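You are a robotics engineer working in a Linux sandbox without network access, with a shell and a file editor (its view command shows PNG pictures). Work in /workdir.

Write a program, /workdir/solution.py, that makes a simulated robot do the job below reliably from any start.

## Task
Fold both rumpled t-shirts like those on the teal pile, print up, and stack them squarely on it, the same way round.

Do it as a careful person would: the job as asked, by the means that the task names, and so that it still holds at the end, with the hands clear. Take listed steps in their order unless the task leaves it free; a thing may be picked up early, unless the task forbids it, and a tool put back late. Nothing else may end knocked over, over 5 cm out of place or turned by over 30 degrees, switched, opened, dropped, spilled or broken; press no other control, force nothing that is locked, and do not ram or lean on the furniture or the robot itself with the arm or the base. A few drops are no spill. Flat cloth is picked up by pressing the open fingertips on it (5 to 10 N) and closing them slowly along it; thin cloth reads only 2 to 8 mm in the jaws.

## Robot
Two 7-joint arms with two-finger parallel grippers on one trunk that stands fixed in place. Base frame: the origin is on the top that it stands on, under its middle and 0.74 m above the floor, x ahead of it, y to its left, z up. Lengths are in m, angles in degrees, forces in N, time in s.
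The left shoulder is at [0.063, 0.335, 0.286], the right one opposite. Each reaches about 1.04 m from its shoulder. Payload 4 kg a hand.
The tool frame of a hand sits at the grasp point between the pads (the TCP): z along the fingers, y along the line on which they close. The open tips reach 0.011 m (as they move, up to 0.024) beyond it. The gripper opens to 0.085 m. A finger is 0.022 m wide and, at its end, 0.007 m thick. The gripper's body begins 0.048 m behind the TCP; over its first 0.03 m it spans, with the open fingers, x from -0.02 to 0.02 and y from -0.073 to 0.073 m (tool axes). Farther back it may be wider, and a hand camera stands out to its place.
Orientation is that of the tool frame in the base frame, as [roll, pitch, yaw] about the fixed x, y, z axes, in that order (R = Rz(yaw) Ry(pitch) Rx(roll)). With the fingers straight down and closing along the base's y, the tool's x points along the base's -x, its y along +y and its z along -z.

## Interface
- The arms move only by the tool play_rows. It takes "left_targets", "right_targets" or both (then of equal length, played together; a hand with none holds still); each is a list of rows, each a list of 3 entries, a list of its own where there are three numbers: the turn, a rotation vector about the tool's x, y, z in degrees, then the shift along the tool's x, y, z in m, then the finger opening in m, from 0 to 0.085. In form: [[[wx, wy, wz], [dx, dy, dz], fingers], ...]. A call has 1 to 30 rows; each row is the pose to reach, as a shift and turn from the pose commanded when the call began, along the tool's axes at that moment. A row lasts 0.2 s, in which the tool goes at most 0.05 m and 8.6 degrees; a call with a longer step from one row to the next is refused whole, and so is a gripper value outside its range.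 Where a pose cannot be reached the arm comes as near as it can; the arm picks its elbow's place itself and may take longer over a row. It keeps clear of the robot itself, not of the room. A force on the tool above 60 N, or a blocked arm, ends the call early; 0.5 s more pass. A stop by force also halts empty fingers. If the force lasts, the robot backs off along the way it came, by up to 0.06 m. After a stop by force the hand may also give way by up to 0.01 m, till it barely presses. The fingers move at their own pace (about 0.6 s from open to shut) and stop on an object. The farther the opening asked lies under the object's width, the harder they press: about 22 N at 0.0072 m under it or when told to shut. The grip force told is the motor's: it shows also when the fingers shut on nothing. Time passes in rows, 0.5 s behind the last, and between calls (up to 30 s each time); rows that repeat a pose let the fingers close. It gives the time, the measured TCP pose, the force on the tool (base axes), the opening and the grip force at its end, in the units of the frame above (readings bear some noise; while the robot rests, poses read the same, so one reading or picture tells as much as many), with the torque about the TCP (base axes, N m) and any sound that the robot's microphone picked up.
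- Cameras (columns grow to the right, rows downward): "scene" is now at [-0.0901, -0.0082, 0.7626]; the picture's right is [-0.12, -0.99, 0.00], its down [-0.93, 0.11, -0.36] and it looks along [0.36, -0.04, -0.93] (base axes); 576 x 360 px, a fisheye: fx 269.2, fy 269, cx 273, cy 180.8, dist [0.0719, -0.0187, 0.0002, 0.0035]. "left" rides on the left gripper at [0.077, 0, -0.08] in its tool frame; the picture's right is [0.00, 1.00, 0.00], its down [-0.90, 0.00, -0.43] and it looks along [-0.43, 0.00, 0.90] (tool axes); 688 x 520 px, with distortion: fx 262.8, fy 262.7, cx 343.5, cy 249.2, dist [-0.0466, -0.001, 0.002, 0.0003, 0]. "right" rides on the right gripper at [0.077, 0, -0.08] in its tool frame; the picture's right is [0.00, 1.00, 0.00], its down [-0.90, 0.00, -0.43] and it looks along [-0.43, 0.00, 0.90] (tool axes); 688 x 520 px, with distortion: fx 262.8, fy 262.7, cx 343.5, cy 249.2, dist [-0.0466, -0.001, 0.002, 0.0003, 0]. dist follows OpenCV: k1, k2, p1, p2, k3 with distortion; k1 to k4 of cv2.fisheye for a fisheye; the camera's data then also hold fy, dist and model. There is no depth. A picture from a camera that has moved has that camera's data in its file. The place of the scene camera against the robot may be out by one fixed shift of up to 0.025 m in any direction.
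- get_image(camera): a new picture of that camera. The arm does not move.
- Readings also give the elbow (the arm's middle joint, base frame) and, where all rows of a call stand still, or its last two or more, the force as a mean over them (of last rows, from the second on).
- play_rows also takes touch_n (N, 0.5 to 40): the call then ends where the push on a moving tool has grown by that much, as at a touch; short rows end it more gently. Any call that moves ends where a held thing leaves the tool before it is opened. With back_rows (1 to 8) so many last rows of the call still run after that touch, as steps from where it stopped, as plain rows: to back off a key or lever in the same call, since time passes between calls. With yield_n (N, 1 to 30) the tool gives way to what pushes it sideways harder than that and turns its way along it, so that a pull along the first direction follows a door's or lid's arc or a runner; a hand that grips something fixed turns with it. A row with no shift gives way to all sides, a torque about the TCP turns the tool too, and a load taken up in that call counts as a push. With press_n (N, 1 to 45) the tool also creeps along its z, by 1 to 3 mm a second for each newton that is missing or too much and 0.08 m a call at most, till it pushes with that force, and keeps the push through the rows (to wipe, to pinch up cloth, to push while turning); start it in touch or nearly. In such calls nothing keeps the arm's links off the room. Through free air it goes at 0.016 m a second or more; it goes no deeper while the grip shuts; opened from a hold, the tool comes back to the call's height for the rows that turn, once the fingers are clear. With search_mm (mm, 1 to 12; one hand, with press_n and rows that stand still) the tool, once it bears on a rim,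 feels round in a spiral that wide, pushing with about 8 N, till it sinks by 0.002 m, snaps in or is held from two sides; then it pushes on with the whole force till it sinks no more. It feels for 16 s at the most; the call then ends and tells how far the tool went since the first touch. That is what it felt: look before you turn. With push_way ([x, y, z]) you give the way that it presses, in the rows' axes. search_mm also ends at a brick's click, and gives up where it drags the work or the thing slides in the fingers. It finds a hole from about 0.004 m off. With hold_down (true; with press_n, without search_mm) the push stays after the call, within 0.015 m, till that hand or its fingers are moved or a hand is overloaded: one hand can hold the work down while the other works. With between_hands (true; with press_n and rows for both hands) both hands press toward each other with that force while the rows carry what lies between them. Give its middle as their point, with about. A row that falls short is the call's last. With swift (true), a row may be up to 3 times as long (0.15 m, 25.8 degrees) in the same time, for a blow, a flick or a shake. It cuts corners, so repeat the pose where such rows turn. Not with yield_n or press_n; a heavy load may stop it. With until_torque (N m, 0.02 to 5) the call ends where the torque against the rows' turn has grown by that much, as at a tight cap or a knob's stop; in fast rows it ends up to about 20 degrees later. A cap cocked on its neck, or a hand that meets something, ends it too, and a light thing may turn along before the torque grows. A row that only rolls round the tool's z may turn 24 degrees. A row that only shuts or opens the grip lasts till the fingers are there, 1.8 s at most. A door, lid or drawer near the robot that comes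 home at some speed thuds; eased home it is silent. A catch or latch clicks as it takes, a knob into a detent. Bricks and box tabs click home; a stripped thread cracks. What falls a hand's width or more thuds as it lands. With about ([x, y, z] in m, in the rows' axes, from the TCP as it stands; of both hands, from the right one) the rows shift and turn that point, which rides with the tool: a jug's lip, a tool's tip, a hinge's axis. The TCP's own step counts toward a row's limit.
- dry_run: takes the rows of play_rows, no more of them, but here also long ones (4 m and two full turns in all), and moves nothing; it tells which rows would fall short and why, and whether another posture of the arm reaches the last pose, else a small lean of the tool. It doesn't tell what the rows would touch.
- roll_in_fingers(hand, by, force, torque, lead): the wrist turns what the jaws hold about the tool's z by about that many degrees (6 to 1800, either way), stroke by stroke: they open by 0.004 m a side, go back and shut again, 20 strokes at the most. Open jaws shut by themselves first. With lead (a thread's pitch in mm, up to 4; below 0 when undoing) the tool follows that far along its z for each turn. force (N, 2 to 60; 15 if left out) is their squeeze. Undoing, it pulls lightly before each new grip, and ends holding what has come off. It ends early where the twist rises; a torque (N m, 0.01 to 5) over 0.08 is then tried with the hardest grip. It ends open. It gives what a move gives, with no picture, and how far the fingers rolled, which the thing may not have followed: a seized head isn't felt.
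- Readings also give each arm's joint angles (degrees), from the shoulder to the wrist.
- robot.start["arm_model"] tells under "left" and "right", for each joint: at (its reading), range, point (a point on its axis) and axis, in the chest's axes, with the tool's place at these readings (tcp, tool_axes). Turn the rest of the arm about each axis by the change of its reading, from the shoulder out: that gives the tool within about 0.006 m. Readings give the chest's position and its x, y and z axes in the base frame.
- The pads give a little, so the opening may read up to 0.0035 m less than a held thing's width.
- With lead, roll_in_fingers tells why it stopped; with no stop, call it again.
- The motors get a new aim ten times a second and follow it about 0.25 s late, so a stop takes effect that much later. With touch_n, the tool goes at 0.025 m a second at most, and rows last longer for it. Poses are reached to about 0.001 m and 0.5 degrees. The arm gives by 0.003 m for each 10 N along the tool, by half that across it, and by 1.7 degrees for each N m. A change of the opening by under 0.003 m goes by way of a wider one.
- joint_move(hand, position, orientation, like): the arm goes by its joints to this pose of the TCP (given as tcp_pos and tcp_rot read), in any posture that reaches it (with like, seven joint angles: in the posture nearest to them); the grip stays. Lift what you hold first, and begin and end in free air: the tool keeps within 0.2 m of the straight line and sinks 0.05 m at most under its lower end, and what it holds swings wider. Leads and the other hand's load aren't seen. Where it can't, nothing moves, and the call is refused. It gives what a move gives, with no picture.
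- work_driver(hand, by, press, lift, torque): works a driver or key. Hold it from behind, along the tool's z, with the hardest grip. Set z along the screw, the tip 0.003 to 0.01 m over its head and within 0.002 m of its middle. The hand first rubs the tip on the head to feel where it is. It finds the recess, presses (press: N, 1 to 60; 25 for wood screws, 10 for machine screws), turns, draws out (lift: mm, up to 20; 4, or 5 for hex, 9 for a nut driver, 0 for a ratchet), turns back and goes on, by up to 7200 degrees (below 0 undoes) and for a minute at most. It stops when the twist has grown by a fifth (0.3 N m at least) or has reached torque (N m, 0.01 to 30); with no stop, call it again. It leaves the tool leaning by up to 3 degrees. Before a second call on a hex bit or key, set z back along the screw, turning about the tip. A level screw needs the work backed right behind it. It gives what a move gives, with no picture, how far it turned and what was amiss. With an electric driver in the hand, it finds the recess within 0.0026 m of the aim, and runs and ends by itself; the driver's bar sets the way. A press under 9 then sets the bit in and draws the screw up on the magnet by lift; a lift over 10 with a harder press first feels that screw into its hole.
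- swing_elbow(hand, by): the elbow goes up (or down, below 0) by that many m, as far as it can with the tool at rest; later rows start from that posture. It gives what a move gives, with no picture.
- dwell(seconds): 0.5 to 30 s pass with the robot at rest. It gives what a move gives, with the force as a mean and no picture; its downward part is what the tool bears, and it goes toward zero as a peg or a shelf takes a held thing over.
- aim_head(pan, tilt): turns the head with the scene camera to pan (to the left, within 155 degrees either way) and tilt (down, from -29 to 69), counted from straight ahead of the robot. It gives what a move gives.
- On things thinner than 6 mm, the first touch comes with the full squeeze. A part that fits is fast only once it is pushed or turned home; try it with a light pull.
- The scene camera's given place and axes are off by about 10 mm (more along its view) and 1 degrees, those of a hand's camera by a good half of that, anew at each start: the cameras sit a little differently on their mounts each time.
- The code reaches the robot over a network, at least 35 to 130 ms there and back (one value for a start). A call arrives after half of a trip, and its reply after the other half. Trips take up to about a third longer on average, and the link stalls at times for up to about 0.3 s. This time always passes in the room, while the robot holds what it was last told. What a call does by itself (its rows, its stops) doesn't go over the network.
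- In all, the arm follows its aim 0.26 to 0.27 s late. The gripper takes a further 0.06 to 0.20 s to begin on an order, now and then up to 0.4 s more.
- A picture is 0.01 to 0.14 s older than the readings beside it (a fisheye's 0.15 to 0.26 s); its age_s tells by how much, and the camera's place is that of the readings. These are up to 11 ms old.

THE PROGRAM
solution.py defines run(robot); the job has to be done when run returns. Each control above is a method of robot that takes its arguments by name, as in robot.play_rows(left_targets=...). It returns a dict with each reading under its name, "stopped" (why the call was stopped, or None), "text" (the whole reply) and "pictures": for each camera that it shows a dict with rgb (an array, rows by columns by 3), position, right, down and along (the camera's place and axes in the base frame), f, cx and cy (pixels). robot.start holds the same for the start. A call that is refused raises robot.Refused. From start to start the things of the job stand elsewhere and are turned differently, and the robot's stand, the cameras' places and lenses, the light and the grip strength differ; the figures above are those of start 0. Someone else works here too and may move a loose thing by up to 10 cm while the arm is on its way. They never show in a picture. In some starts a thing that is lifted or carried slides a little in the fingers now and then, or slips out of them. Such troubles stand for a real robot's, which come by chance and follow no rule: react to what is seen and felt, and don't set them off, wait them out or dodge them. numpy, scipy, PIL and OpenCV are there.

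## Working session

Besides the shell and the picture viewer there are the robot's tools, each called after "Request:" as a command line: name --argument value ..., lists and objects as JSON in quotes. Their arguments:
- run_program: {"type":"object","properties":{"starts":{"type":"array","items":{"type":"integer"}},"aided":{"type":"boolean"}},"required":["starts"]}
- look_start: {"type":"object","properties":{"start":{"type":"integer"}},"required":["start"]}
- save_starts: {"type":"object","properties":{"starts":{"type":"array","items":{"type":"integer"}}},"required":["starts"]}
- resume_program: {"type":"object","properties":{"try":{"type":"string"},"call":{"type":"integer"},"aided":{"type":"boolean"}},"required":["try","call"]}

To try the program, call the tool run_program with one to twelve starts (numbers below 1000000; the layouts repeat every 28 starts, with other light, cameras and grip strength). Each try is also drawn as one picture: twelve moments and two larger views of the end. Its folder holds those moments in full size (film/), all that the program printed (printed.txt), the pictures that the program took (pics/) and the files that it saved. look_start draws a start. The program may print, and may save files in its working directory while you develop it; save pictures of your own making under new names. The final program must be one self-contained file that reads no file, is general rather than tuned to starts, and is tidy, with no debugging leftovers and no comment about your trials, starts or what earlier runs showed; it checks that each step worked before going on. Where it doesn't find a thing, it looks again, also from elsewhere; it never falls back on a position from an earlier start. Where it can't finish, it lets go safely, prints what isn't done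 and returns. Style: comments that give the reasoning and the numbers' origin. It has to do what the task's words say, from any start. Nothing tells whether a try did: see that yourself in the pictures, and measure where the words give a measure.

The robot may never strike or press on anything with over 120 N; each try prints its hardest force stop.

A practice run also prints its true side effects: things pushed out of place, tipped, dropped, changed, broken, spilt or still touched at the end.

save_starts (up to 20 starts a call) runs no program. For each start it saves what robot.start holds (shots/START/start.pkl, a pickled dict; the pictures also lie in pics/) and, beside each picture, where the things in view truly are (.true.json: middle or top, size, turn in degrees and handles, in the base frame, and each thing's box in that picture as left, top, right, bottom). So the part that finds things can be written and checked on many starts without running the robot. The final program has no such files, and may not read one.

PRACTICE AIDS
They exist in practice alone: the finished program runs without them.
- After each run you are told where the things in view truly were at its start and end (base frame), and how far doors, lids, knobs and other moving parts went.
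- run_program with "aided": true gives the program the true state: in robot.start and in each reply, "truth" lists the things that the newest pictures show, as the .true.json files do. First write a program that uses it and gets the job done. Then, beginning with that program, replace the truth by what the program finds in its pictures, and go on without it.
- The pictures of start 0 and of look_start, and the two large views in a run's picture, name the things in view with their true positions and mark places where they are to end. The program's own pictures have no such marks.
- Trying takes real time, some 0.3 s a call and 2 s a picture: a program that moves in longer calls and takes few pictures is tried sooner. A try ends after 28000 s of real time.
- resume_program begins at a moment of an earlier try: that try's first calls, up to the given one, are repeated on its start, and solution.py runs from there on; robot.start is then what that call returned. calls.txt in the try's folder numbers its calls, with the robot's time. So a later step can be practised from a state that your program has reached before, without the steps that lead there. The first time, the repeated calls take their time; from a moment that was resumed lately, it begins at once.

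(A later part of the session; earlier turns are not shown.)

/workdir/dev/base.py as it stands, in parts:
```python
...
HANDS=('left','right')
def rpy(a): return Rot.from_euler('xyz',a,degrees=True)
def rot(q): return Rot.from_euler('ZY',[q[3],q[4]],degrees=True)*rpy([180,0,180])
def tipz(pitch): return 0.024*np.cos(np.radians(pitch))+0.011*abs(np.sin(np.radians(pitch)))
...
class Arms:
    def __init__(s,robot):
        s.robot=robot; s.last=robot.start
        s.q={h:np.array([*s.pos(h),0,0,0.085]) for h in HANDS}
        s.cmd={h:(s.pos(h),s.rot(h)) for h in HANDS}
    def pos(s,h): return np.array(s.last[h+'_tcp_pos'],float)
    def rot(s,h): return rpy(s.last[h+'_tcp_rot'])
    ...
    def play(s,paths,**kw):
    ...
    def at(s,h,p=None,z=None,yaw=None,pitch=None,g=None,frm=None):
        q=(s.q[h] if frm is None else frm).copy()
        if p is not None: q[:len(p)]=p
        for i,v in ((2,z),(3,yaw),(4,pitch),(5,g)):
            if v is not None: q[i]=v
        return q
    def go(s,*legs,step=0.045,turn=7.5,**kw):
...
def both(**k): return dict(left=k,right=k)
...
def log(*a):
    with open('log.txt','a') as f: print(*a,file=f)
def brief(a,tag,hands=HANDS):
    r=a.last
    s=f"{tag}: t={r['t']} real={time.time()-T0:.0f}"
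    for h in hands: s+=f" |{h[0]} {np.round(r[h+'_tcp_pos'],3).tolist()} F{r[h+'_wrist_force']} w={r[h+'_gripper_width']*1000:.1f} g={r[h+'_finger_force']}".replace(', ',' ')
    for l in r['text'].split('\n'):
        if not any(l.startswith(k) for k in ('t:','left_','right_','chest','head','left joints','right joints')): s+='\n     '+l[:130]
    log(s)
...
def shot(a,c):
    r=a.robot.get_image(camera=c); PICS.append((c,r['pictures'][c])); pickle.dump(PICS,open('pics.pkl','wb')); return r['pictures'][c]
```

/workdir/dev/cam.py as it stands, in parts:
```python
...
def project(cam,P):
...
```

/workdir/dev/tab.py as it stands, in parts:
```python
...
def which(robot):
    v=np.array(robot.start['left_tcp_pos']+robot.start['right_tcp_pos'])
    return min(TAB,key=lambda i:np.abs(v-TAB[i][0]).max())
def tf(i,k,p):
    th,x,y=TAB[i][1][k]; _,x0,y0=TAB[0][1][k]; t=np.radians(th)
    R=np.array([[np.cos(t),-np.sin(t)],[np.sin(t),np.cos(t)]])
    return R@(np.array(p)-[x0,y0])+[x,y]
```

View /workdir/dev/v.png

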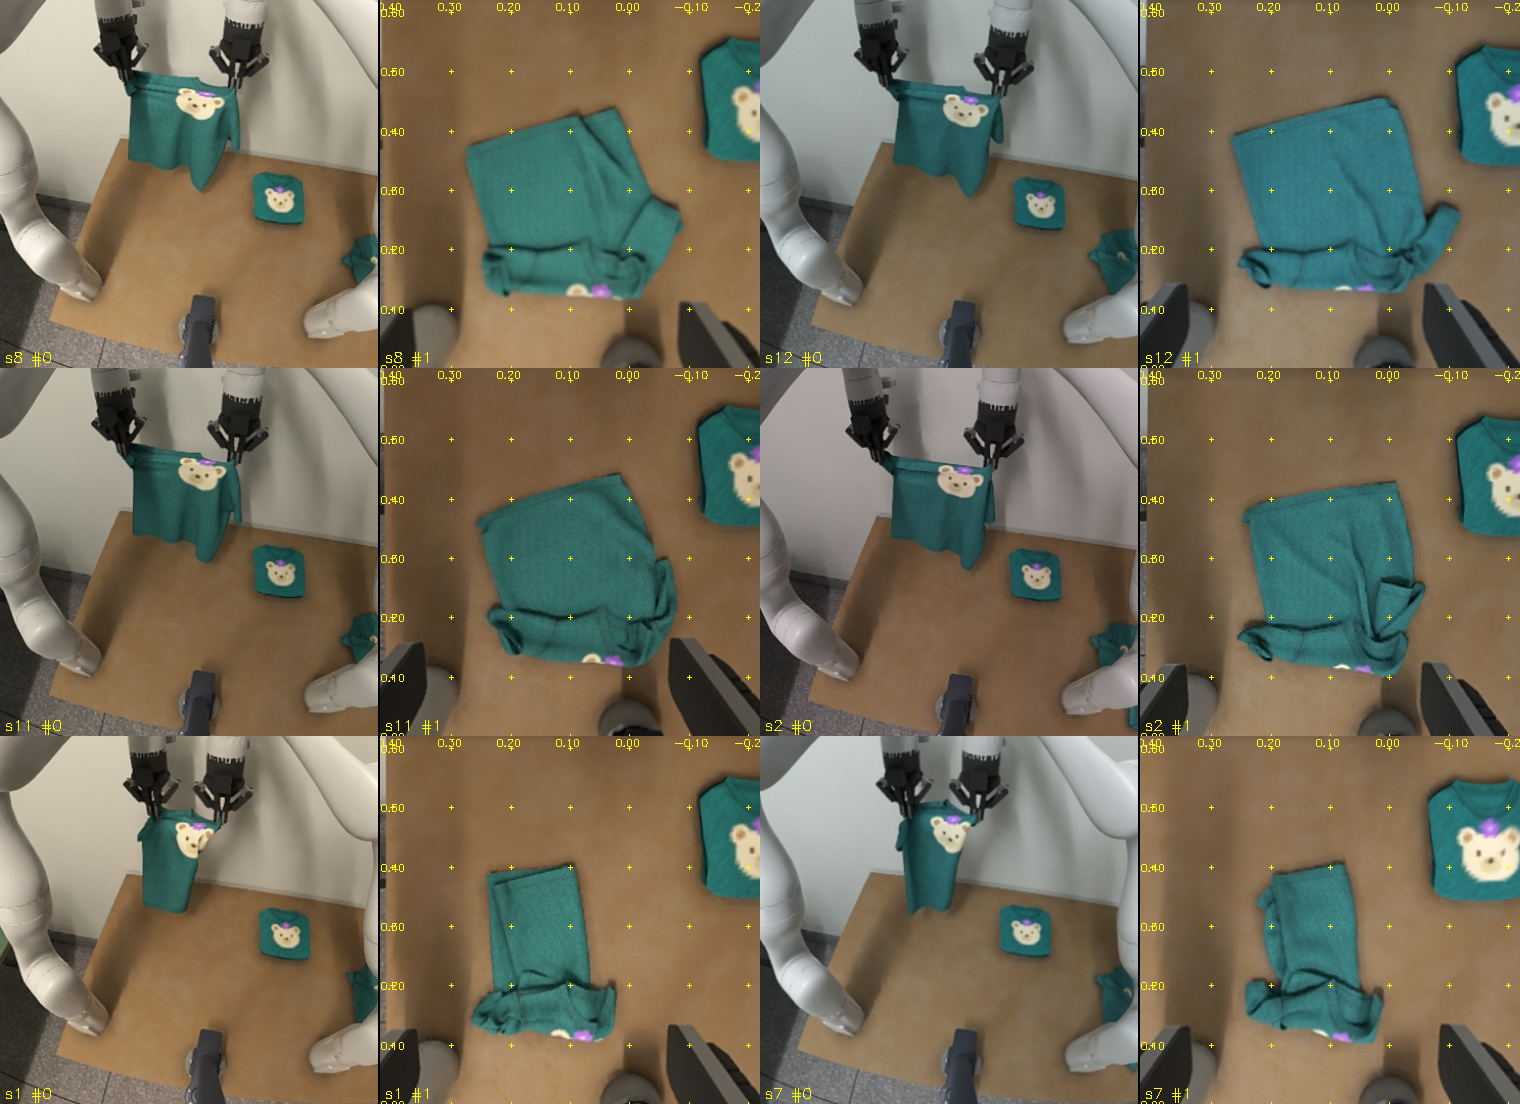

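```bash
cd /workdir; cat > dev/see.py <<'E'
from scipy import ndimage as ndi
RES=0.002; X1,Y1=0.72,0.52; NX,NY=420,710
GX,GY=np.meshgrid(X1-RES*np.arange(NX),Y1-RES*np.arange(NY),indexing='ij')
def xy(mask): return np.stack([GX[mask],GY[mask]],1)
def cell(p): p=np.asarray(p); return np.stack([(Y1-p[...,1])/RES,(X1-p[...,0])/RES],-1)
def top_view(cam,z=0.006):
    u,v=project(cam,np.stack([GX,GY,np.full_like(GX,z)],-1))
    h,w=cam['rgb'].shape[:2]
    seen=(u>2)&(u<w-3)&(v>2)&(v<h-3)
    if cam['model']!='fisheye': seen&=(v<278)|((abs(u-cam['cx'])<80)&(v<425))
    rgb=cv2.remap(cv2.GaussianBlur(cam['rgb'],(0,0),0.6),u.astype('f4'),v.astype('f4'),cv2.INTER_LINEAR)
    return rgb,seen
def classes(rgb,seen):
    r,g,b=np.moveaxis(rgb.astype('f4')+1,2,0)
    brown=seen&(r>1.12*g)&(g>1.1*b)&(g>35)
    tr,tg,tb=[np.median(c[brown]) for c in (r,g,b)]
    rg,bg=r/g/(tr/tg),b/g/(tb/tg)
    table=seen&(abs(rg-1)<0.1)&(abs(bg-1)<0.2)&(g<1.4*tg)
    teal=seen&(rg<0.62)&(bg>1.1)&(bg<2.1)
    cream=seen&(rg<0.9)&(rg>0.62)&(bg<1.36)&(g>1.3*tg)
    purple=seen&(rg>0.85)&(bg>1.9)&(g>0.4*tg)
    return table,teal,cream,purple
def cloth(rgb,seen):
    table,teal,cream,purple=classes(rgb,seen)
    teal=ndi.binary_opening(teal,iterations=1)
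    near=ndi.distance_transform_edt(~teal)*RES<0.05
    m=ndi.binary_fill_holes(ndi.binary_closing(teal|((cream|purple)&near),iterations=2))
    return m,(cream|purple)&m
def blob_at(m,p):
    lab,n=ndi.label(m); best=None
    for k in range(1,n+1):
        b=lab==k
        if b.sum()*RES**2<0.008: continue
        d=np.linalg.norm(xy(b).mean(0)-p)
        if best is None or d<best[0]: best=(d,b)
    return best[1]
E
python3 - <<'E'
s=open('dev/base.py').read()
s=s.replace("""        s.q={h:np.array([*s.pos(h),0,0,0.085]) for h in HANDS}
""","""        s.q={}
        for h in HANDS:
            yaw,pitch,_=(s.rot(h)*rpy([180,0,180]).inv()).as_euler('ZYX',degrees=True)
            d=s.pos(h)-0.31*s.rot(h).as_matrix()[:,2]-s.last[h+'_elbow']
            guess=180+np.degrees(np.arctan2(d[1],d[0]))+s.last[h+'_joint angles'][6]*(-1 if h=='left' else 1)
            yaw+=360*np.round((guess-yaw)/360)
            w=s.last[h+'_gripper_width']
            s.q[h]=np.array([*s.pos(h),yaw,pitch,min(w,0.085) if w>0.015 else 0])
""")
s+='''
def pinch(a,t,op=0.03,tag='pinch'):
    # t: hand -> (xy,yaw,pitch)
    a.go({h:dict(p=[*v[0],0.1],yaw=v[1],pitch=v[2],g=op) for h,v in t.items()},{h:dict(z=0.05) for h in t},dict(n=2,**{h:dict(z=tipz(v[2])+0.003) for h,v in t.items()}))
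    a.go(dict(n=2,**{h:{} for h in t}),dict(n=5,**{h:dict(g=0,yaw=v[1]+3) for h,v in t.items()}),dict(n=2,**{h:dict(yaw=v[1]) for h,v in t.items()}),press_n=7); brief(a,tag,t)
def look(a,p=(0.35,0.11)):
    a.go(dict(left=dict(z=max(0.15,a.q['left'][2])),right=dict(z=max(0.15,a.q['right'][2]))),dict(left=dict(p=[p[0]-0.03,p[1],0.42],pitch=7,g=0.085,yaw=180),right=dict(p=[0.33,-0.35,0.25],pitch=0,yaw=180)))
    m,pr=cloth(*top_view(shot(a,'left')))
    return blob_at(m,p),pr
'''
open('dev/base.py','w').write(s)
E
cat > dev/e1.py <<'E'
def run(robot):
    a=Arms(robot); i=which(robot); log('start',i)
    robot.aim_head(pan=10,tilt=55)
    perp,var={8:(0,0),12:(1,1),11:(1,2),2:(1,3)}[i]
    L,R=tf(i,0,(0.262,0.255)),tf(i,0,(0.325,0.062))
    if perp:
        yl=yr=270; t=dict(left=(L,250,-12),right=(R,270,10))
    else:
        yl=yr=180; t=dict(left=(L,180,-10),right=(R,180,0))
    a.go(dict(left=dict(p=[*L,0.15],yaw=t['left'][1],pitch=t['left'][2]),right=dict(p=[R[0],R[1]-0.15,0.15],yaw=t['right'][1])))
    pinch(a,t); w=0.105
    def P(x,z,y=0.11,**k): return dict(left=dict(p=[x,y+w,z],**k),right=dict(p=[x,y-w,z],**k))
    a.go(both(z=0.12),P(0.5,0.42,pitch=0,yaw=yl)); brief(a,'up')
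    a.go(dict(left=dict(p=[0.5,0.11+w+0.08]),right=dict(p=[0.5,0.11-w-0.08])),step=0.005,touch_n=1.5); brief(a,'stretch')
    w=(a.pos('left')[1]-a.pos('right')[1])/2-0.003
    if var<2: a.go(P(0.53,0.38),P(0.42,0.28),P(0.2,0.09),P(0.17,0.07))
    else: a.go(P(0.53,0.38),P(0.40,0.28),P(0.17,0.06),P(0.14,0.035))
    brief(a,'lay')
    a.go(both(g=0.04))
    m,pr=look(a); brief(a,'look')
    p=xy(m); u=np.array([1.,0])
    for k in range(3):
        v=np.array([-u[1],u[0]]); cl,cr=p[np.argmax(p@(u+0.8*v))],p[np.argmax(p@(u-0.8*v))]
        v=(cl-cr)/np.linalg.norm(cl-cr); u=np.array([v[1],-v[0]])
    ang=np.degrees(np.arctan2(u[1],u[0])); log('hem',cl,cr,np.linalg.norm(cl-cr),ang)
    y0=180 if var%2==0 else 270
    iu,iv=(0.014,0.018) if y0==180 else (0.018,0.014)
    L,R=cl-iu*u-iv*v,cr-iu*u+iv*v
    pinch(a,dict(left=(L,y0+ang,0),right=(R,y0+ang,0)))
    w=np.linalg.norm(L-R)/2-0.015
    a.go(both(z=0.08),P(0.33,0.3,yaw=y0),P(0.25,0.46)); brief(a,'up')
    a.go(dict(left=dict(p=[0.25,0.11+w+0.08]),right=dict(p=[0.25,0.11-w-0.08])),step=0.005,touch_n=1.5); brief(a,'stretch'); shot(a,'scene')
    w=(a.pos('left')[1]-a.pos('right')[1])/2-0.003
    a.go(P(0.16,0.42),P(0.17,0.37),P(0.28,0.27),P(0.48,0.06),P(0.53,0.035)); brief(a,'lay')
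    a.go(both(g=0.04))
    m,pr=look(a); brief(a,'end'); shot(a,'scene')
E
sed -n '1,/^def ortho/p' dev/cam.py | head -n -1 > dev/proj.py
cat dev/base.py dev/proj.py dev/see.py dev/tab.py dev/e1.py > solution.py
python3 - <<'E'
exec(open('solution.py').read())
ims=[]
for s in (8,12,11,2):
    c=pickle.load(open(f'runs/007_start{s}/pics.pkl','rb'))[1][1]
    t=time.time(); rgb,seen=top_view(c); m,pr=cloth(rgb,seen); b=blob_at(m,(0.35,0.11)); print(time.time()-t, b.sum()*RES**2)
    o=rgb.copy(); o[~seen]//=3; o[m&~ndi.binary_erosion(m)]=(255,0,0); o[pr]=(255,255,0); ims.append(o[:400,:440,::-1])
cv2.imwrite('dev/v.png',np.hstack(ims))
E
```

```text
0.18490362167358398 0.08281999999999999
0.16188669204711914 0.08733199999999999
0.16885900497436523 0.079132
0.1723175048828125 0.077052
```

View /workdir/dev/v.png

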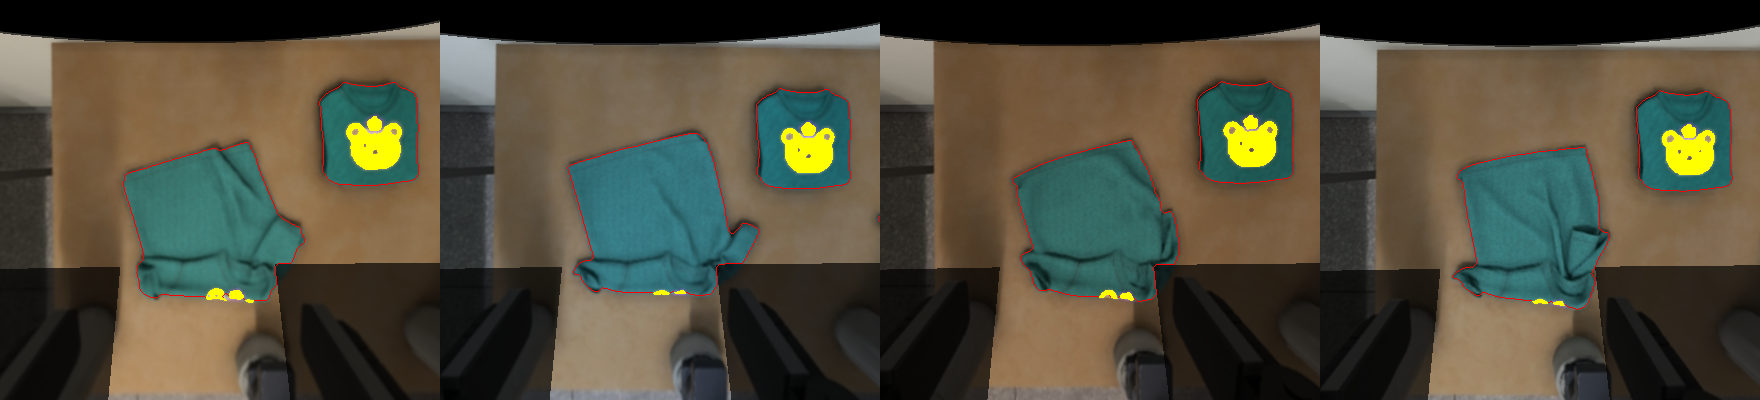

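```bash
cd /workdir; sed -i 's/p\[0\]-0.03,p\[1\],0.42/p[0]-0.09,p[1],0.42/' dev/base.py; cat dev/base.py dev/proj.py dev/see.py dev/tab.py dev/e1.py > solution.py
```

```text
(no output)
```

Request:
run_program --starts '[8,12,11,2]'

```text
start 8: the program ran to its end; ended at 49 s after 20 calls; force stops 0; side effects: none; picture: runs/008_start8/film.png
truly, at the start (base frame, m): teal t-shirt middle [0.248, 0.141, 0.009]; teal t-shirt middle [0.207, -0.59, 0.009]; folded teal t-shirt middle [0.443, -0.196, 0.03], turned -89.0 degrees; folded teal t-shirt middle [0.45, -0.202, 0.01], turned -91.0 degrees
truly, at the end (base frame, m): teal t-shirt middle [0.34, 0.108, 0.005]; teal t-shirt middle [0.207, -0.59, 0.009]; folded teal t-shirt middle [0.443, -0.196, 0.03], turned -89.0 degrees; folded teal t-shirt middle [0.45, -0.202, 0.01], turned -91.0 degrees

start 12: the program ran to its end; ended at 61 s after 22 calls; force stops 0; side effects: none; picture: runs/008_start12/film.png
truly, at the start (base frame, m): teal t-shirt middle [0.26, 0.193, 0.009]; teal t-shirt middle [0.241, -0.545, 0.009]; folded teal t-shirt middle [0.443, -0.196, 0.03], turned -89.0 degrees; folded teal t-shirt middle [0.45, -0.202, 0.01], turned -91.0 degrees
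truly, at the end (base frame, m): teal t-shirt middle [0.431, 0.303, 0.016]; teal t-shirt middle [0.241, -0.545, 0.009]; folded teal t-shirt middle [0.443, -0.196, 0.03], turned -89.0 degrees; folded teal t-shirt middle [0.45, -0.202, 0.01], turned -91.0 degrees

start 11: the program ran to its end; ended at 51 s after 21 calls; force stops 0; side effects: none; picture: runs/008_start11/film.png
truly, at the start (base frame, m): teal t-shirt middle [0.244, 0.131, 0.009]; teal t-shirt middle [0.188, -0.581, 0.009]; folded teal t-shirt middle [0.443, -0.196, 0.03], turned -89.0 degrees; folded teal t-shirt middle [0.45, -0.202, 0.01], turned -91.0 degrees
truly, at the end (base frame, m): teal t-shirt middle [0.369, 0.088, 0.009]; teal t-shirt middle [0.188, -0.581, 0.009]; folded teal t-shirt middle [0.443, -0.196, 0.03], turned -89.0 degrees; folded teal t-shirt middle [0.45, -0.202, 0.01], turned -91.0 degrees

start 2: the program ran to its end; ended at 55 s after 21 calls; force stops 0; side effects: none; picture: runs/008_start2/film.png
truly, at the start (base frame, m): teal t-shirt middle [0.246, 0.122, 0.009]; teal t-shirt middle [0.145, -0.534, 0.009]; folded teal t-shirt middle [0.443, -0.196, 0.03], turned -89.0 degrees; folded teal t-shirt middle [0.45, -0.202, 0.01], turned -91.0 degrees
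truly, at the end (base frame, m): teal t-shirt middle [0.394, 0.127, 0.007]; teal t-shirt middle [0.145, -0.534, 0.009]; folded teal t-shirt middle [0.443, -0.196, 0.03], turned -89.0 degrees; folded teal t-shirt middle [0.45, -0.202, 0.01], turned -91.0 degrees
```

```bash
cd /workdir; for s in 8 12 11 2; do cat runs/008_start$s/log.txt | grep -v '^up\|^look\|stopped in' | cut -c1-170; done; python3 dev/multi.py 008 "[8,12,11,2]" "['0',1,'2']" 6 300
```

```text
start 8
pinch: t=12.8 real=51 |l [0.293 0.242 0.029] F[-0.1 -0.5 6.5] w=3.8 g=32.4 |r [0.354 0.049 0.028] F[-1.0 0.9 7.8] w=6.6 g=5.1
stretch: t=17.5 real=96 |l [0.5 0.226 0.417] F[-0.3 -1.9 0.0] w=3.8 g=32.1 |r [0.5 -0.009 0.416] F[1.1 1.2 -0.3] w=3.8 g=33.0
lay: t=21.4 real=129 |l [0.228 0.222 0.115] F[-0.5 -2.3 -0.1] w=3.8 g=32.5 |r [0.197 -0.006 0.091] F[0.7 1.6 -0.9] w=3.8 g=32.7
     left hand out of reach, approached as far as the arm can: row 13 (row 13: joint 4 at its end (1 is at the shoulder); short by 0.03
hem [0.406 0.272] [0.468 0.014] 0.265345058367402 13.51253063578602
pinch: t=34.0 real=245 |l [0.395 0.252 0.026] F[0.1 -2.6 6.4] w=2.9 g=30.7 |r [0.456 0.032 0.026] F[-0.1 2.9 5.1] w=3.4 g=32.2
stretch: t=38.9 real=316 |l [0.25 0.224 0.456] F[-0.3 -1.9 -1.1] w=2.9 g=30.3 |r [0.249 -0.004 0.454] F[-1.1 2.1 -0.5] w=3.4 g=33.0
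lay: t=43.3 real=358 |l [0.532 0.221 0.036] F[0.3 -0.9 0.2] w=2.9 g=30.8 |r [0.531 0.001 0.035] F[0.3 1.2 -0.2] w=3.4 g=33.0
end: t=48.6 real=381 |l [0.26 0.11 0.422] F[0.6 0.5 -0.6] w=85.3 g=0.0 |r [0.33 -0.35 0.251] F[-0.6 0.6 -0.1] w=40.1 g=0.0
start 12
pinch: t=14.9 real=56 |l [0.291 0.298 0.029] F[0.0 0.5 6.9] w=5.1 g=2.9 |r [0.378 0.117 0.029] F[0.4 0.4 8.4] w=6.5 g=3.5
stretch: t=26.9 real=253 |l [0.499 0.295 0.096] F[0.4 -0.9 0.0] w=2.4 g=26.7 |r [0.499 -0.076 0.093] F[0.7 0.0 1.2] w=0.0 g=18.7
lay: t=31.6 real=328 |l [0.239 0.293 0.122] F[0.1 0.4 -0.2] w=2.4 g=26.9 |r [0.229 -0.075 0.115] F[0.2 -0.5 0.7] w=0.0 g=18.8
     left hand out of reach, approached as far as the arm can: row 17 (row 17: joint 4 at its end (1 is at the shoulder); short by 0.00
hem [0.516 0.378] [0.578 0.242] 0.14946571513226703 24.507405230129688
pinch: t=44.2 real=362 |l [0.505 0.358 0.086] F[0.4 -0.8 0.0] w=0.0 g=21.7 |r [0.541 0.211 0.094] F[0.4 0.0 -0.7] w=0.2 g=21.6
stretch: t=52.6 real=374 |l [0.257 0.167 0.464] F[0.3 -0.7 0.3] w=0.0 g=21.7 |r [0.24 0.057 0.46] F[-1.9 0.5 0.3] w=0.2 g=21.4
lay: t=57.4 real=383 |l [0.539 0.173 0.036] F[15.5 7.1 -4.4] w=0.0 g=21.7 |r [0.518 0.053 0.031] F[-15.7 -7.6 3.8] w=0.2 g=21.2
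end: t=60.9 real=390 |l [0.506 0.098 0.21] F[-0.9 -3.6 -0.9] w=57.3 g=0.1 |r [0.451 -0.022 0.191] F[-0.7 -0.1 1.2] w=40.0 g=0.0
     stops so far: 1
start 11
pinch: t=14.7 real=51 |l [0.276 0.236 0.03] F[0.8 -0.9 5.5] w=3.1 g=3.3 |r [0.361 0.054 0.029] F[0.1 -0.2 6.3] w=3.7 g=3.6
stretch: t=19.9 real=104 |l [0.502 0.24 0.418] F[-0.9 -0.6 -0.9] w=2.5 g=26.7 |r [0.5 -0.022 0.416] F[0.0 1.1 -0.1] w=1.4 g=26.6
lay: t=24.2 real=155 |l [0.234 0.236 0.118] F[0.9 -1.0 -0.3] w=2.5 g=26.5 |r [0.227 -0.017 0.115] F[1.3 0.9 -0.2] w=1.4 g=27.0
     left hand out of reach, approached as far as the arm can: row 12 (row 12: joint 4 at its end (1 is at the shoulder); short by 0.00
hem [0.482 0.24 ] [0.494 0.002] 0.23830232898568154 2.886418543864613
pinch: t=35.0 real=252 |l [0.471 0.22 0.026] F[-0.3 -2.7 8.7] w=2.2 g=27.0 |r [0.481 0.022 0.029] F[-0.6 1.5 6.6] w=4.8 g=27.1
stretch: t=40.5 real=366 |l [0.25 0.214 0.457] F[0.0 -0.4 -0.3] w=2.2 g=27.1 |r [0.251 0.008 0.456] F[0.1 2.1 0.3] w=4.3 g=26.7
lay: t=45.6 real=469 |l [0.531 0.212 0.036] F[-0.2 -1.8 -0.1] w=2.2 g=27.0 |r [0.532 0.007 0.036] F[0.4 1.9 0.4] w=4.0 g=26.5
end: t=50.7 real=491 |l [0.262 0.111 0.421] F[-1.1 -0.3 -0.3] w=84.9 g=0.1 |r [0.332 -0.351 0.251] F[-0.5 -0.5 -1.0] w=39.9 g=0.2
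start 2
pinch: t=18.4 real=32 |l [0.258 0.23 0.049] F[-0.5 1.0 -0.1] w=29.5 g=0.0 |r [0.376 0.071 0.033] F[-0.2 0.4 0.8] w=30.0 g=0.0
     left hand out of reach, approached as far as the arm can: row 2 (row 2: joint 4 at its end (1 is at the shoulder); short by 0.0 m 
stretch: t=25.2 real=53 |l [0.496 0.296 0.421] F[-0.6 0.2 -0.6] w=0.1 g=26.0 |r [0.501 -0.074 0.421] F[-0.3 -0.5 0.6] w=0.1 g=25.0
lay: t=28.4 real=58 |l [0.238 0.293 0.126] F[-0.5 -0.5 0.8] w=0.1 g=25.7 |r [0.228 -0.073 0.116] F[0.6 -0.5 1.2] w=0.1 g=25.9
     left hand out of reach, approached as far as the arm can: row 12 (row 12: joint 4 at its end (1 is at the shoulder); short by 0.01
hem [0.366 0.236] [0.396 0.064] 0.17459667808981932 9.893920669735405
pinch: t=40.5 real=105 |l [0.351 0.22 0.028] F[-0.6 5.0 7.3] w=4.2 g=3.8 |r [0.377 0.076 0.028] F[0.6 -4.6 7.9] w=4.4 g=4.7
     left hand out of reach, approached as far as the arm can: row 8 (row 8: the arm would meet the other arm; short by 0.013 m and 1.0
stretch: t=43.5 real=153 |l [0.339 0.177 0.289] F[-0.6 0.8 -0.8] w=2.5 g=31.9 |r [0.338 0.04 0.288] F[-0.4 -0.5 0.4] w=1.6 g=31.8
     left hand out of reach, approached as far as the arm can: row 1 (row 1: the arm would meet the other arm; short by 0.005 m and 7.0
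     right hand out of reach, approached as far as the arm can: row 1 (row 1: the arm would meet the other arm; short by 0.004 m and 2.
lay: t=48.3 real=269 |l [0.53 0.18 0.036] F[-1.6 8.8 1.3] w=2.5 g=31.6 |r [0.532 0.035 0.035] F[0.8 -10.6 0.4] w=1.6 g=31.7
end: t=54.2 real=318 |l [0.259 0.11 0.42] F[-0.8 0.9 0.1] w=85.2 g=0.0 |r [0.326 -0.351 0.252] F[0.2 -0.1 0.4] w=39.5 g=0.1
```

View /workdir/dev/v.png

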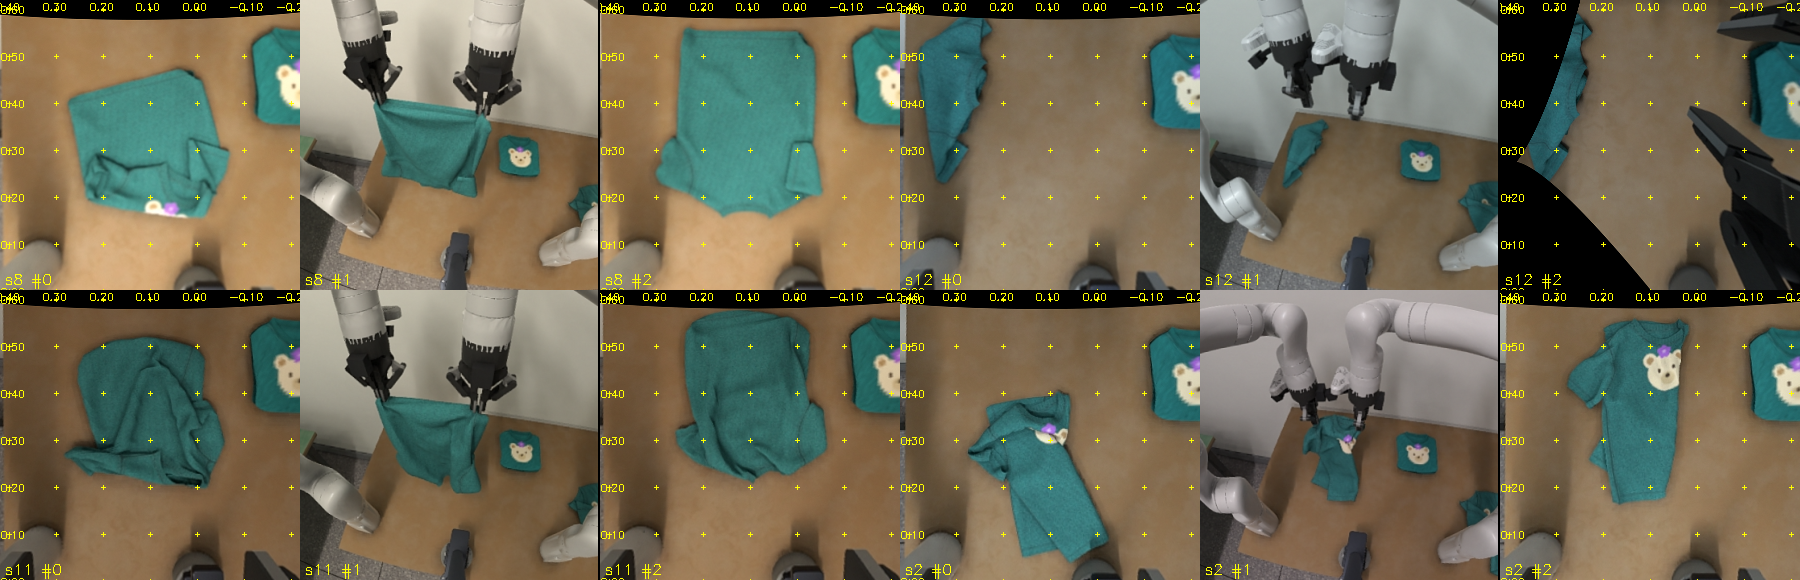

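```bash
cd /workdir; python3 dev/multi.py 008 "[8]" "['2']" 1 800 "(0.1,0.6,-0.15,0.37)"; cut -c1-60 runs/008_start8/calls.txt | tail -5
```

```text
16 43.3 s play_rows
17 44.5 s play_rows
18 48.6 s play_rows
19 48.7 s get_image
20 49.0 s get_image
```

View /workdir/dev/v.png

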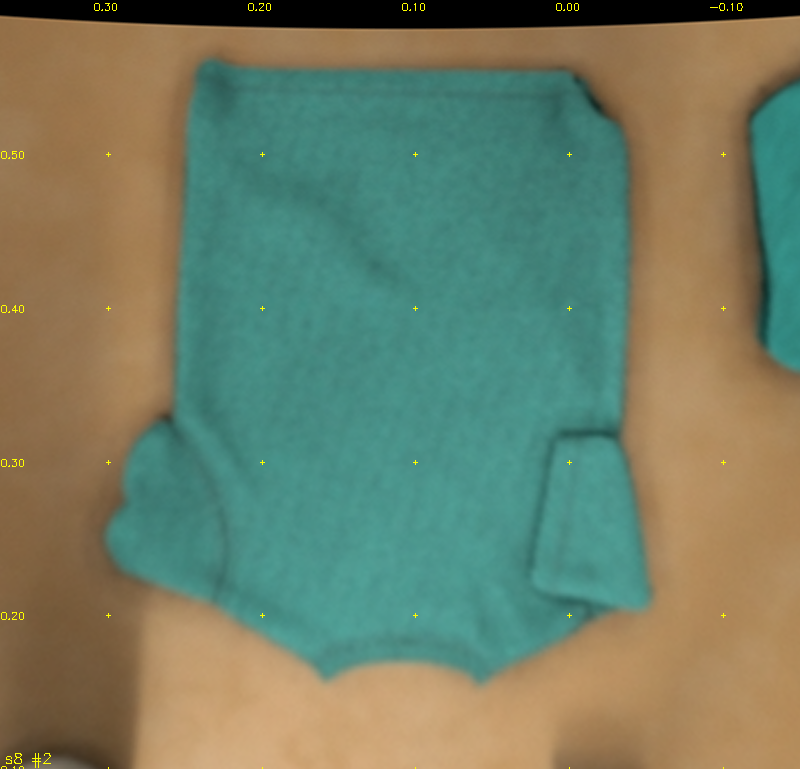

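```bash
cd /workdir; python3 - <<'E'
s=open('dev/base.py').read()
s+='''
def dry(a,legs):
    args={}
    for h in legs[0]:
        p0,R0=a.cmd[h]
        args[h+'_targets']=[[(R0.inv()*rot(l[h])).as_rotvec(degrees=True).tolist(),R0.inv().apply(np.array(l[h][:3])-p0).tolist(),float(l[h][5])] for l in legs]
    return a.robot.dry_run(**args)
def arc(a,t,tag='arc',hk=0.8,zend=0.016,n=8,rel=True):
    # t: hand -> (dest xy, end pitch or None)
    paths={}
    for h,(d,pe) in t.items():
        q0=a.q[h].copy(); q1=a.at(h,p=d,pitch=pe); q1[2]=tipz(q1[4])+zend; r=np.linalg.norm(q1[:2]-q0[:2])/2; paths[h]=[]
        for k in range(1,n+1):
            th=np.pi*k/n; q=q0+(q1-q0)*(1-np.cos(th))/2; q[3:5]=q0[3:5]+(q1-q0)[3:5]*k/n; q[2]+=hk*r*np.sin(th); paths[h].append(q)
    a.play(paths); brief(a,tag,t)
    if rel: a.go(dict(n=2,**{h:dict(g=0.035) for h in t}),{h:dict(z=0.12) for h in t})
'''
open('dev/base.py','w').write(s)
E
cat > dev/e1.py <<'E'
def run(robot):
    a=Arms(robot); var=0 if 'scene' in robot.start['pictures'] else 1; log(var,a.q)
    yc=0.109; f=0.083
    if var==0:
        for name,ql,qr in (('180',(180,0),(180,0)),('in15',(90,15),(270,15)),('in25',(90,25),(270,25)),('out15',(270,-15),(90,-15)),('mix',(270,-10),(270,20))):
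            legs=[dict(left=[0.45,0.25,0.2,(180+ql[0])/2,0,0.03],right=[0.45,-0.2,0.2,(180+qr[0])/2,0,0.03])]+[dict(left=[0.45,0.08+d/2,0.05,*ql,0.03],right=[0.45,0.08-d/2,0.05,*qr,0.03]) for d in (0.3,0.16,0.15,0.14,0.13,0.12,0.11,0.1)]
            t0=time.time(); r=dry(a,legs); log(name,round(time.time()-t0,1),r['text'][:260],[k for k in r if k not in a.last])
    mir=lambda p,s:(p[0],2*(yc+s*f)-p[1])
    RS,RH,LS,LH=(0.245,-0.03),(0.515,-0.022),(0.255,0.285),(0.538,0.232)
    if var==0:
        pinch(a,dict(right=(RS,180,0),left=(RH,180,0)))
        arc(a,dict(right=(mir(RS,-1),None),left=(mir(RH,-1),None)))
        look(a)
        a.go(dict(left=dict(p=[*LS,0.15],pitch=-14)))
        pinch(a,dict(left=(LS,180,-14),right=(LH,180,10)))
        arc(a,dict(left=(mir(LS,1),None),right=(mir(LH,1),None)))
        m,_=look(a)
    else:
        pinch(a,dict(right=(RS,180,0),left=(LS,180,-14)))
        arc(a,dict(right=(mir(RS,-1),None)))
        a.go(dict(right=dict(p=[RH[0],RH[1]-0.05,0.12])))
        arc(a,dict(left=(mir(LS,1),None)))
        look(a)
        pinch(a,dict(right=(RH,180,0),left=(LH,180,0)))
        arc(a,dict(right=(mir(RH,-1),None)))
        a.go(dict(right=dict(p=[0.45,-0.15,0.15])))
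        arc(a,dict(left=(mir(LH,1),None)))
        m,_=look(a)
    brief(a,'end')
E
cat dev/base.py dev/proj.py dev/see.py dev/tab.py dev/e1.py > solution.py
```

```text
(no output)
```

Request:
resume_program --try "runs/008_start8" --call 20

```text
start 8: the program ran to its end; ended at 82 s after 18 calls; force stops 0; side effects: none; picture: runs/009_start8/film.png
truly, at the start (base frame, m): teal t-shirt middle [0.248, 0.141, 0.009]; teal t-shirt middle [0.207, -0.59, 0.009]; folded teal t-shirt middle [0.443, -0.196, 0.03], turned -89.0 degrees; folded teal t-shirt middle [0.45, -0.202, 0.01], turned -91.0 degrees
truly, at the end (base frame, m): teal t-shirt middle [0.344, 0.134, 0.006]; teal t-shirt middle [0.207, -0.59, 0.009]; folded teal t-shirt middle [0.443, -0.196, 0.03], turned -89.0 degrees; folded teal t-shirt middle [0.45, -0.202, 0.01], turned -91.0 degrees
```

Request:
resume_program --try "runs/008_start8" --call 19

```text
start 8: the program ran to its end; ended at 86 s after 18 calls; force stops 0; side effects: none; picture: runs/010_start8/film.png
truly, at the start (base frame, m): teal t-shirt middle [0.248, 0.141, 0.009]; teal t-shirt middle [0.207, -0.59, 0.009]; folded teal t-shirt middle [0.443, -0.196, 0.03], turned -89.0 degrees; folded teal t-shirt middle [0.45, -0.202, 0.01], turned -91.0 degrees
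truly, at the end (base frame, m): teal t-shirt middle [0.341, 0.1, 0.008]; teal t-shirt middle [0.207, -0.59, 0.009]; folded teal t-shirt middle [0.443, -0.196, 0.03], turned -89.0 degrees; folded teal t-shirt middle [0.45, -0.202, 0.01], turned -91.0 degrees
```

```bash
cd /workdir; ls runs | tail -3; for d in $(ls -d runs/* | tail -2); do ls -l --time-style=full-iso $d/log.txt; cat $d/log.txt | cut -c1-330; done
```

```text
008_start8
009_start8
010_start8
-rw-r--r-- 1 agent agent 1205 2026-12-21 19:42:02.422534713 +0000 runs/009_start8/log.txt
0 {'left': array([2.604e-01, 1.123e-01, 4.217e-01, 1.802e+02, 7.100e+00, 8.490e-02]), 'right': array([ 3.291e-01, -3.524e-01,  2.511e-01,  1.800e+02,  1.000e-01,
        4.050e-02])}
180 1.0 every row is in reach ['every row is in reach']
in15 0.4 every row is in reach ['every row is in reach']
in25 0.5 every row is in reach ['every row is in reach']
out15 0.5 every row is in reach ['every row is in reach']
mix 0.5 every row is in reach ['every row is in reach']
pinch: t=54.7 real=345 |r [0.248 -0.027 0.028] F[0.0 -0.5 7.7] w=6.5 g=3.8 |l [0.516 -0.026 0.026] F[-1.1 0.3 7.1] w=3.1 g=32.2
arc: t=57.0 real=369 |r [0.243 0.082 0.037] F[-0.4 0.3 -0.3] w=2.8 g=32.6 |l [0.515 0.077 0.036] F[1.0 0.1 1.3] w=3.1 g=32.6
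pinch: t=72.3 real=409 |l [0.253 0.285 0.029] F[-0.5 0.6 8.7] w=0.5 g=20.5 |r [0.539 0.232 0.028] F[0.5 -0.5 5.9] w=2.4 g=32.9
arc: t=75.8 real=429 |l [0.252 0.267 0.068] F[-0.8 -0.6 -0.2] w=0.3 g=12.6 |r [0.54 0.224 0.04] F[-0.2 0.3 0.7] w=2.4 g=32.9
     stopped in row 3 (left hand): the held thing left the tool; the commanded pose is now the measured one
end: t=81.5 real=440 |l [0.263 0.108 0.42] F[0.1 -0.3 -0.5] w=85.0 g=0.0 |r [0.33 -0.35 0.252] F[0.1 -0.4 -0.1] w=35.4 g=0.2
-rw-r--r-- 1 agent agent 854 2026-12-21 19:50:12.998551620 +0000 runs/010_start8/log.txt
1 {'left': array([2.599e-01, 1.121e-01, 4.219e-01, 1.801e+02, 7.200e+00, 8.490e-02]), 'right': array([ 3.293e-01, -3.520e-01,  2.509e-01,  1.800e+02,  1.000e-01,
        4.040e-02])}
pinch: t=53.6 real=323 |r [0.245 -0.03 0.028] F[0.7 -0.3 7.4] w=6.0 g=3.5 |l [0.255 0.284 0.029] F[0.8 -1.0 4.6] w=0.6 g=31.3
arc: t=55.9 real=339 |r [0.243 0.081 0.037] F[0.6 -0.5 0.5] w=3.0 g=33.0
arc: t=62.0 real=375 |l [0.254 0.099 0.04] F[0.1 0.2 -0.3] w=0.6 g=30.9
pinch: t=72.8 real=410 |r [0.516 -0.023 0.026] F[-0.1 1.0 7.1] w=0.0 g=25.6 |l [0.539 0.232 0.024] F[0.0 -0.2 8.1] w=0.0 g=26.4
arc: t=75.0 real=418 |r [0.512 0.072 0.035] F[0.7 0.3 0.3] w=0.0 g=25.6
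arc: t=81.2 real=432 |l [0.536 0.153 0.038] F[-0.1 0.1 0.7] w=0.0 g=26.3
end: t=85.8 real=451 |l [0.259 0.113 0.42] F[-0.5 0.5 -0.8] w=85.1 g=0.2 |r [0.332 -0.352 0.246] F[-0.6 0.1 -1.4] w=35.2 g=0.0
```

```bash
cd /workdir; python3 dev/multi.py 009 "[8]" "['0','1']" 2 400 "(0.1,0.6,-0.15,0.37)"; cp dev/v.png dev/v1.png; python3 dev/multi.py 010 "[8]" "['0','1']" 2 400 "(0.1,0.6,-0.15,0.37)"; python3 -c "
import cv2,numpy as np
cv2.imwrite('dev/v.png',np.hstack([cv2.imread('dev/v1.png'),cv2.imread('dev/v.png')]))"; cat runs/010_start8/calls.txt | head -30 | tr '\n' ';'
```

```text
1 1.5 s aim_head;2 7.5 s play_rows;3 9.7 s play_rows;4 12.8 s play_rows;5 15.8 s play_rows;6 17.5 s play_rows;7 21.5 s play_rows;8 22.9 s play_rows;9 26.6 s play_rows;10 26.6 s get_image;11 31.6 s play_rows;12 34.1 s play_rows;13 37.1 s play_rows;14 38.7 s play_rows;15 38.8 s get_image;16 43.1 s play_rows;17 44.4 s play_rows;18 47.7 s play_rows;19 47.9 s get_image;20 51.2 s play_rows;21 53.6 s play_rows;22 55.9 s play_rows;23 57.7 s play_rows;24 59.8 s play_rows;25 62.0 s play_rows;26 63.9 s play_rows;27 66.5 s play_rows;28 66.6 s get_image;29 70.3 s play_rows;30 72.8 s play_rows;
```

View /workdir/dev/v.png

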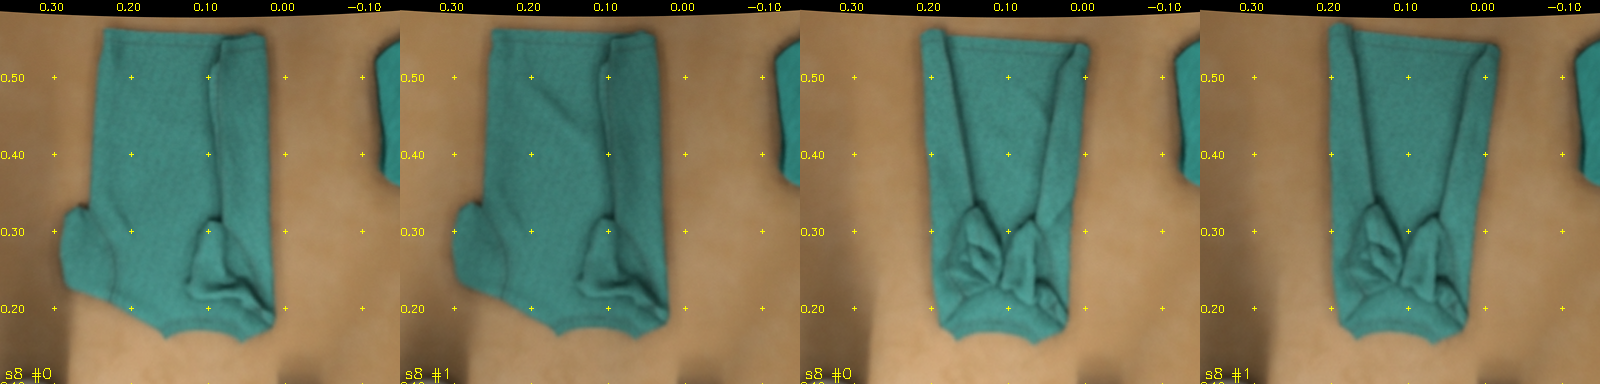

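```bash
cd /workdir; tail -2 runs/010_start8/calls.txt; cat >> dev/base.py <<'E'
def rect(m):
    p=xy(m); (c,(w,h),an)=cv2.minAreaRect((p*1000).astype('f4')); 
    an=(an+45)%90-45; u=np.array([np.cos(np.radians(an)),np.sin(np.radians(an))]); v=np.array([-u[1],u[0]])
    return np.array(c)/1000,u,v,np.ptp(p@u),np.ptp(p@v),an
E
cat > dev/e1.py <<'E'
def run(robot):
    a=Arms(robot)
    m,_=look(a); c,u,v,l,w,an=rect(m); log(c,l,w,an)
    for name,ql,qr in (('180',(180,0),(180,0)),('stag',(180,-12),(180,12)),('in15',(90,15),(270,15)),('in25',(90,25),(270,25)),('out15',(270,-15),(90,-15))):
        P=lambda d:dict(left=dict(p=[0.42,0.06+d/2,0.14],yaw=ql[0],pitch=ql[1],g=0.03),right=dict(p=[0.42,0.06-d/2,0.14],yaw=qr[0],pitch=qr[1],g=0.03))
        a.go(P(0.3)); a.go(P(0.17),dict(n=8,**P(0.09)),touch_n=4); log(name,a.pos('left')[1]-a.pos('right')[1]); brief(a,name); a.go(P(0.3))
    look(a)
    p=xy(m); top=p[(p-c)@u<-0.1]; mid=c+v*(((top-c)@v).max()+((top-c)@v).min())/2
    P0=mid-u*(l/2-0.036)
    a.go(dict(left=dict(p=[0.4,0.35,0.3])))
    pinch(a,dict(right=(P0,270+an,0)))
    arc(a,dict(right=(c+u*(l/2-0.036),None)),n=14,zend=0.02)
    m,_=look(a); c,u,v,l,w,an=rect(m); log(c,l,w,an)
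    d=w/2-0.02
    pinch(a,dict(left=(c+v*d,180+an,-12),right=(c-v*d,180+an,12)))
    a.go(both(z=0.16)); brief(a,'up'); shot(a,'scene')
    def P(z): return dict(left=dict(p=[0.443,-0.196+d,z],yaw=180),right=dict(p=[0.443,-0.196-d,z],yaw=180))
    a.go(P(0.17),dict(step=0.02,**P(0.068))); brief(a,'put'); shot(a,'scene')
    a.go(dict(n=2,**both(g=0.035)),both(z=0.2))
    a.go(dict(left=dict(p=[0.4,0.2,0.3]),right=dict(p=[0.42,-0.196,0.25],pitch=7,g=0.085))); shot(a,'right'); shot(a,'scene')
    brief(a,'end')
E
cat dev/base.py dev/proj.py dev/see.py dev/tab.py dev/e1.py > solution.py
```

```text
36 85.8 s play_rows
37 85.9 s get_image
```

Request:
resume_program --try "runs/010_start8" --call 37

```text
start 8: the program ran to its end; ended at 179 s after 36 calls; force stops 0; side effects: none; picture: runs/011_start8/film.png
truly, at the start (base frame, m): teal t-shirt middle [0.248, 0.141, 0.009]; teal t-shirt middle [0.207, -0.59, 0.009]; folded teal t-shirt middle [0.443, -0.196, 0.03], turned -89.0 degrees; folded teal t-shirt middle [0.45, -0.202, 0.01], turned -91.0 degrees
truly, at the end (base frame, m): teal t-shirt middle [0.435, -0.174, 0.049]; teal t-shirt middle [0.207, -0.59, 0.009]; folded teal t-shirt middle [0.443, -0.216, 0.03], turned -90.0 degrees; folded teal t-shirt middle [0.45, -0.215, 0.01], turned -92.0 degrees
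```

```bash
cd /workdir; for d in $(ls -d runs/* | tail -1); do echo $d; cat $d/log.txt | cut -c1-200; done; python3 dev/multi.py 011 "[8]" "['0','2',3,4,5,6]" 3 450 "(0.1,0.6,-0.3,0.3)"
```

```text
runs/011_start8
[0.3585802  0.11193175] 0.39959706448404275 0.22199837175556392 -6.7098388671875
180 0.1306
180: t=102.1 real=195 |l [0.422 0.125 0.137] F[0.5 -0.3 0.0] w=30.2 g=0.1 |r [0.421 -0.005 0.142] F[-0.3 -1.0 0.1] w=29.8 g=0.0
     stopped in row 8 (left hand): the force on the tool changed by as much as was asked (hand on the other arm); the commanded pose no
stag 0.1173
stag: t=109.1 real=206 |l [0.419 0.118 0.139] F[1.9 0.8 0.6] w=30.2 g=0.2 |r [0.418 0.001 0.142] F[-1.7 0.2 0.3] w=29.8 g=0.1
     stopped in row 10 (left hand): the force on the tool changed by as much as was asked; the commanded pose now lies on the row's lin
in15 0.13269999999999998
in15: t=118.0 real=217 |l [0.42 0.127 0.141] F[1.2 0.3 -0.5] w=30.2 g=0.1 |r [0.422 -0.006 0.138] F[0.3 1.0 -0.9] w=29.8 g=0.1
     stopped in row 8 (left hand): the force on the tool changed by as much as was asked (hand on the other arm); the commanded pose no
in25 0.0902
in25: t=125.1 real=225 |l [0.42 0.105 0.14] F[0.5 -1.1 0.6] w=30.2 g=0.0 |r [0.42 0.015 0.14] F[-0.5 0.5 -0.5] w=29.8 g=0.0
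out15 0.0887
out15: t=137.1 real=238 |l [0.42 0.105 0.14] F[0.1 0.0 0.2] w=30.2 g=0.0 |r [0.418 0.016 0.139] F[0.5 -0.4 1.0] w=29.8 g=0.0
pinch: t=151.9 real=274 |r [0.195 0.116 0.026] F[-0.2 -0.1 8.6] w=2.1 g=32.7
arc: t=155.3 real=296 |r [0.52 0.091 0.042] F[0.6 -0.3 0.9] w=2.1 g=32.9
[0.45099896 0.10235429] 0.18913743322398607 0.22575200562531106 -6.536628723144531
pinch: t=167.6 real=358 |l [0.461 0.194 0.028] F[-0.7 -2.0 8.7] w=2.8 g=31.5 |r [0.44 0.012 0.032] F[0.3 3.0 7.8] w=3.1 g=32.4
up: t=168.9 real=375 |l [0.46 0.191 0.155] F[0.5 0.6 -0.1] w=2.8 g=31.5 |r [0.438 0.011 0.154] F[-0.3 0.0 0.4] w=3.1 g=31.3
put: t=172.3 real=414 |l [0.441 -0.1 0.063] F[0.0 2.7 3.2] w=2.8 g=32.2 |r [0.442 -0.293 0.07] F[-0.5 -3.7 8.8] w=3.1 g=32.6
end: t=179.0 real=474 |l [0.399 0.198 0.297] F[0.5 0.0 0.2] w=35.7 g=0.1 |r [0.42 -0.196 0.25] F[0.5 0.2 -0.3] w=85.1 g=0.2
```

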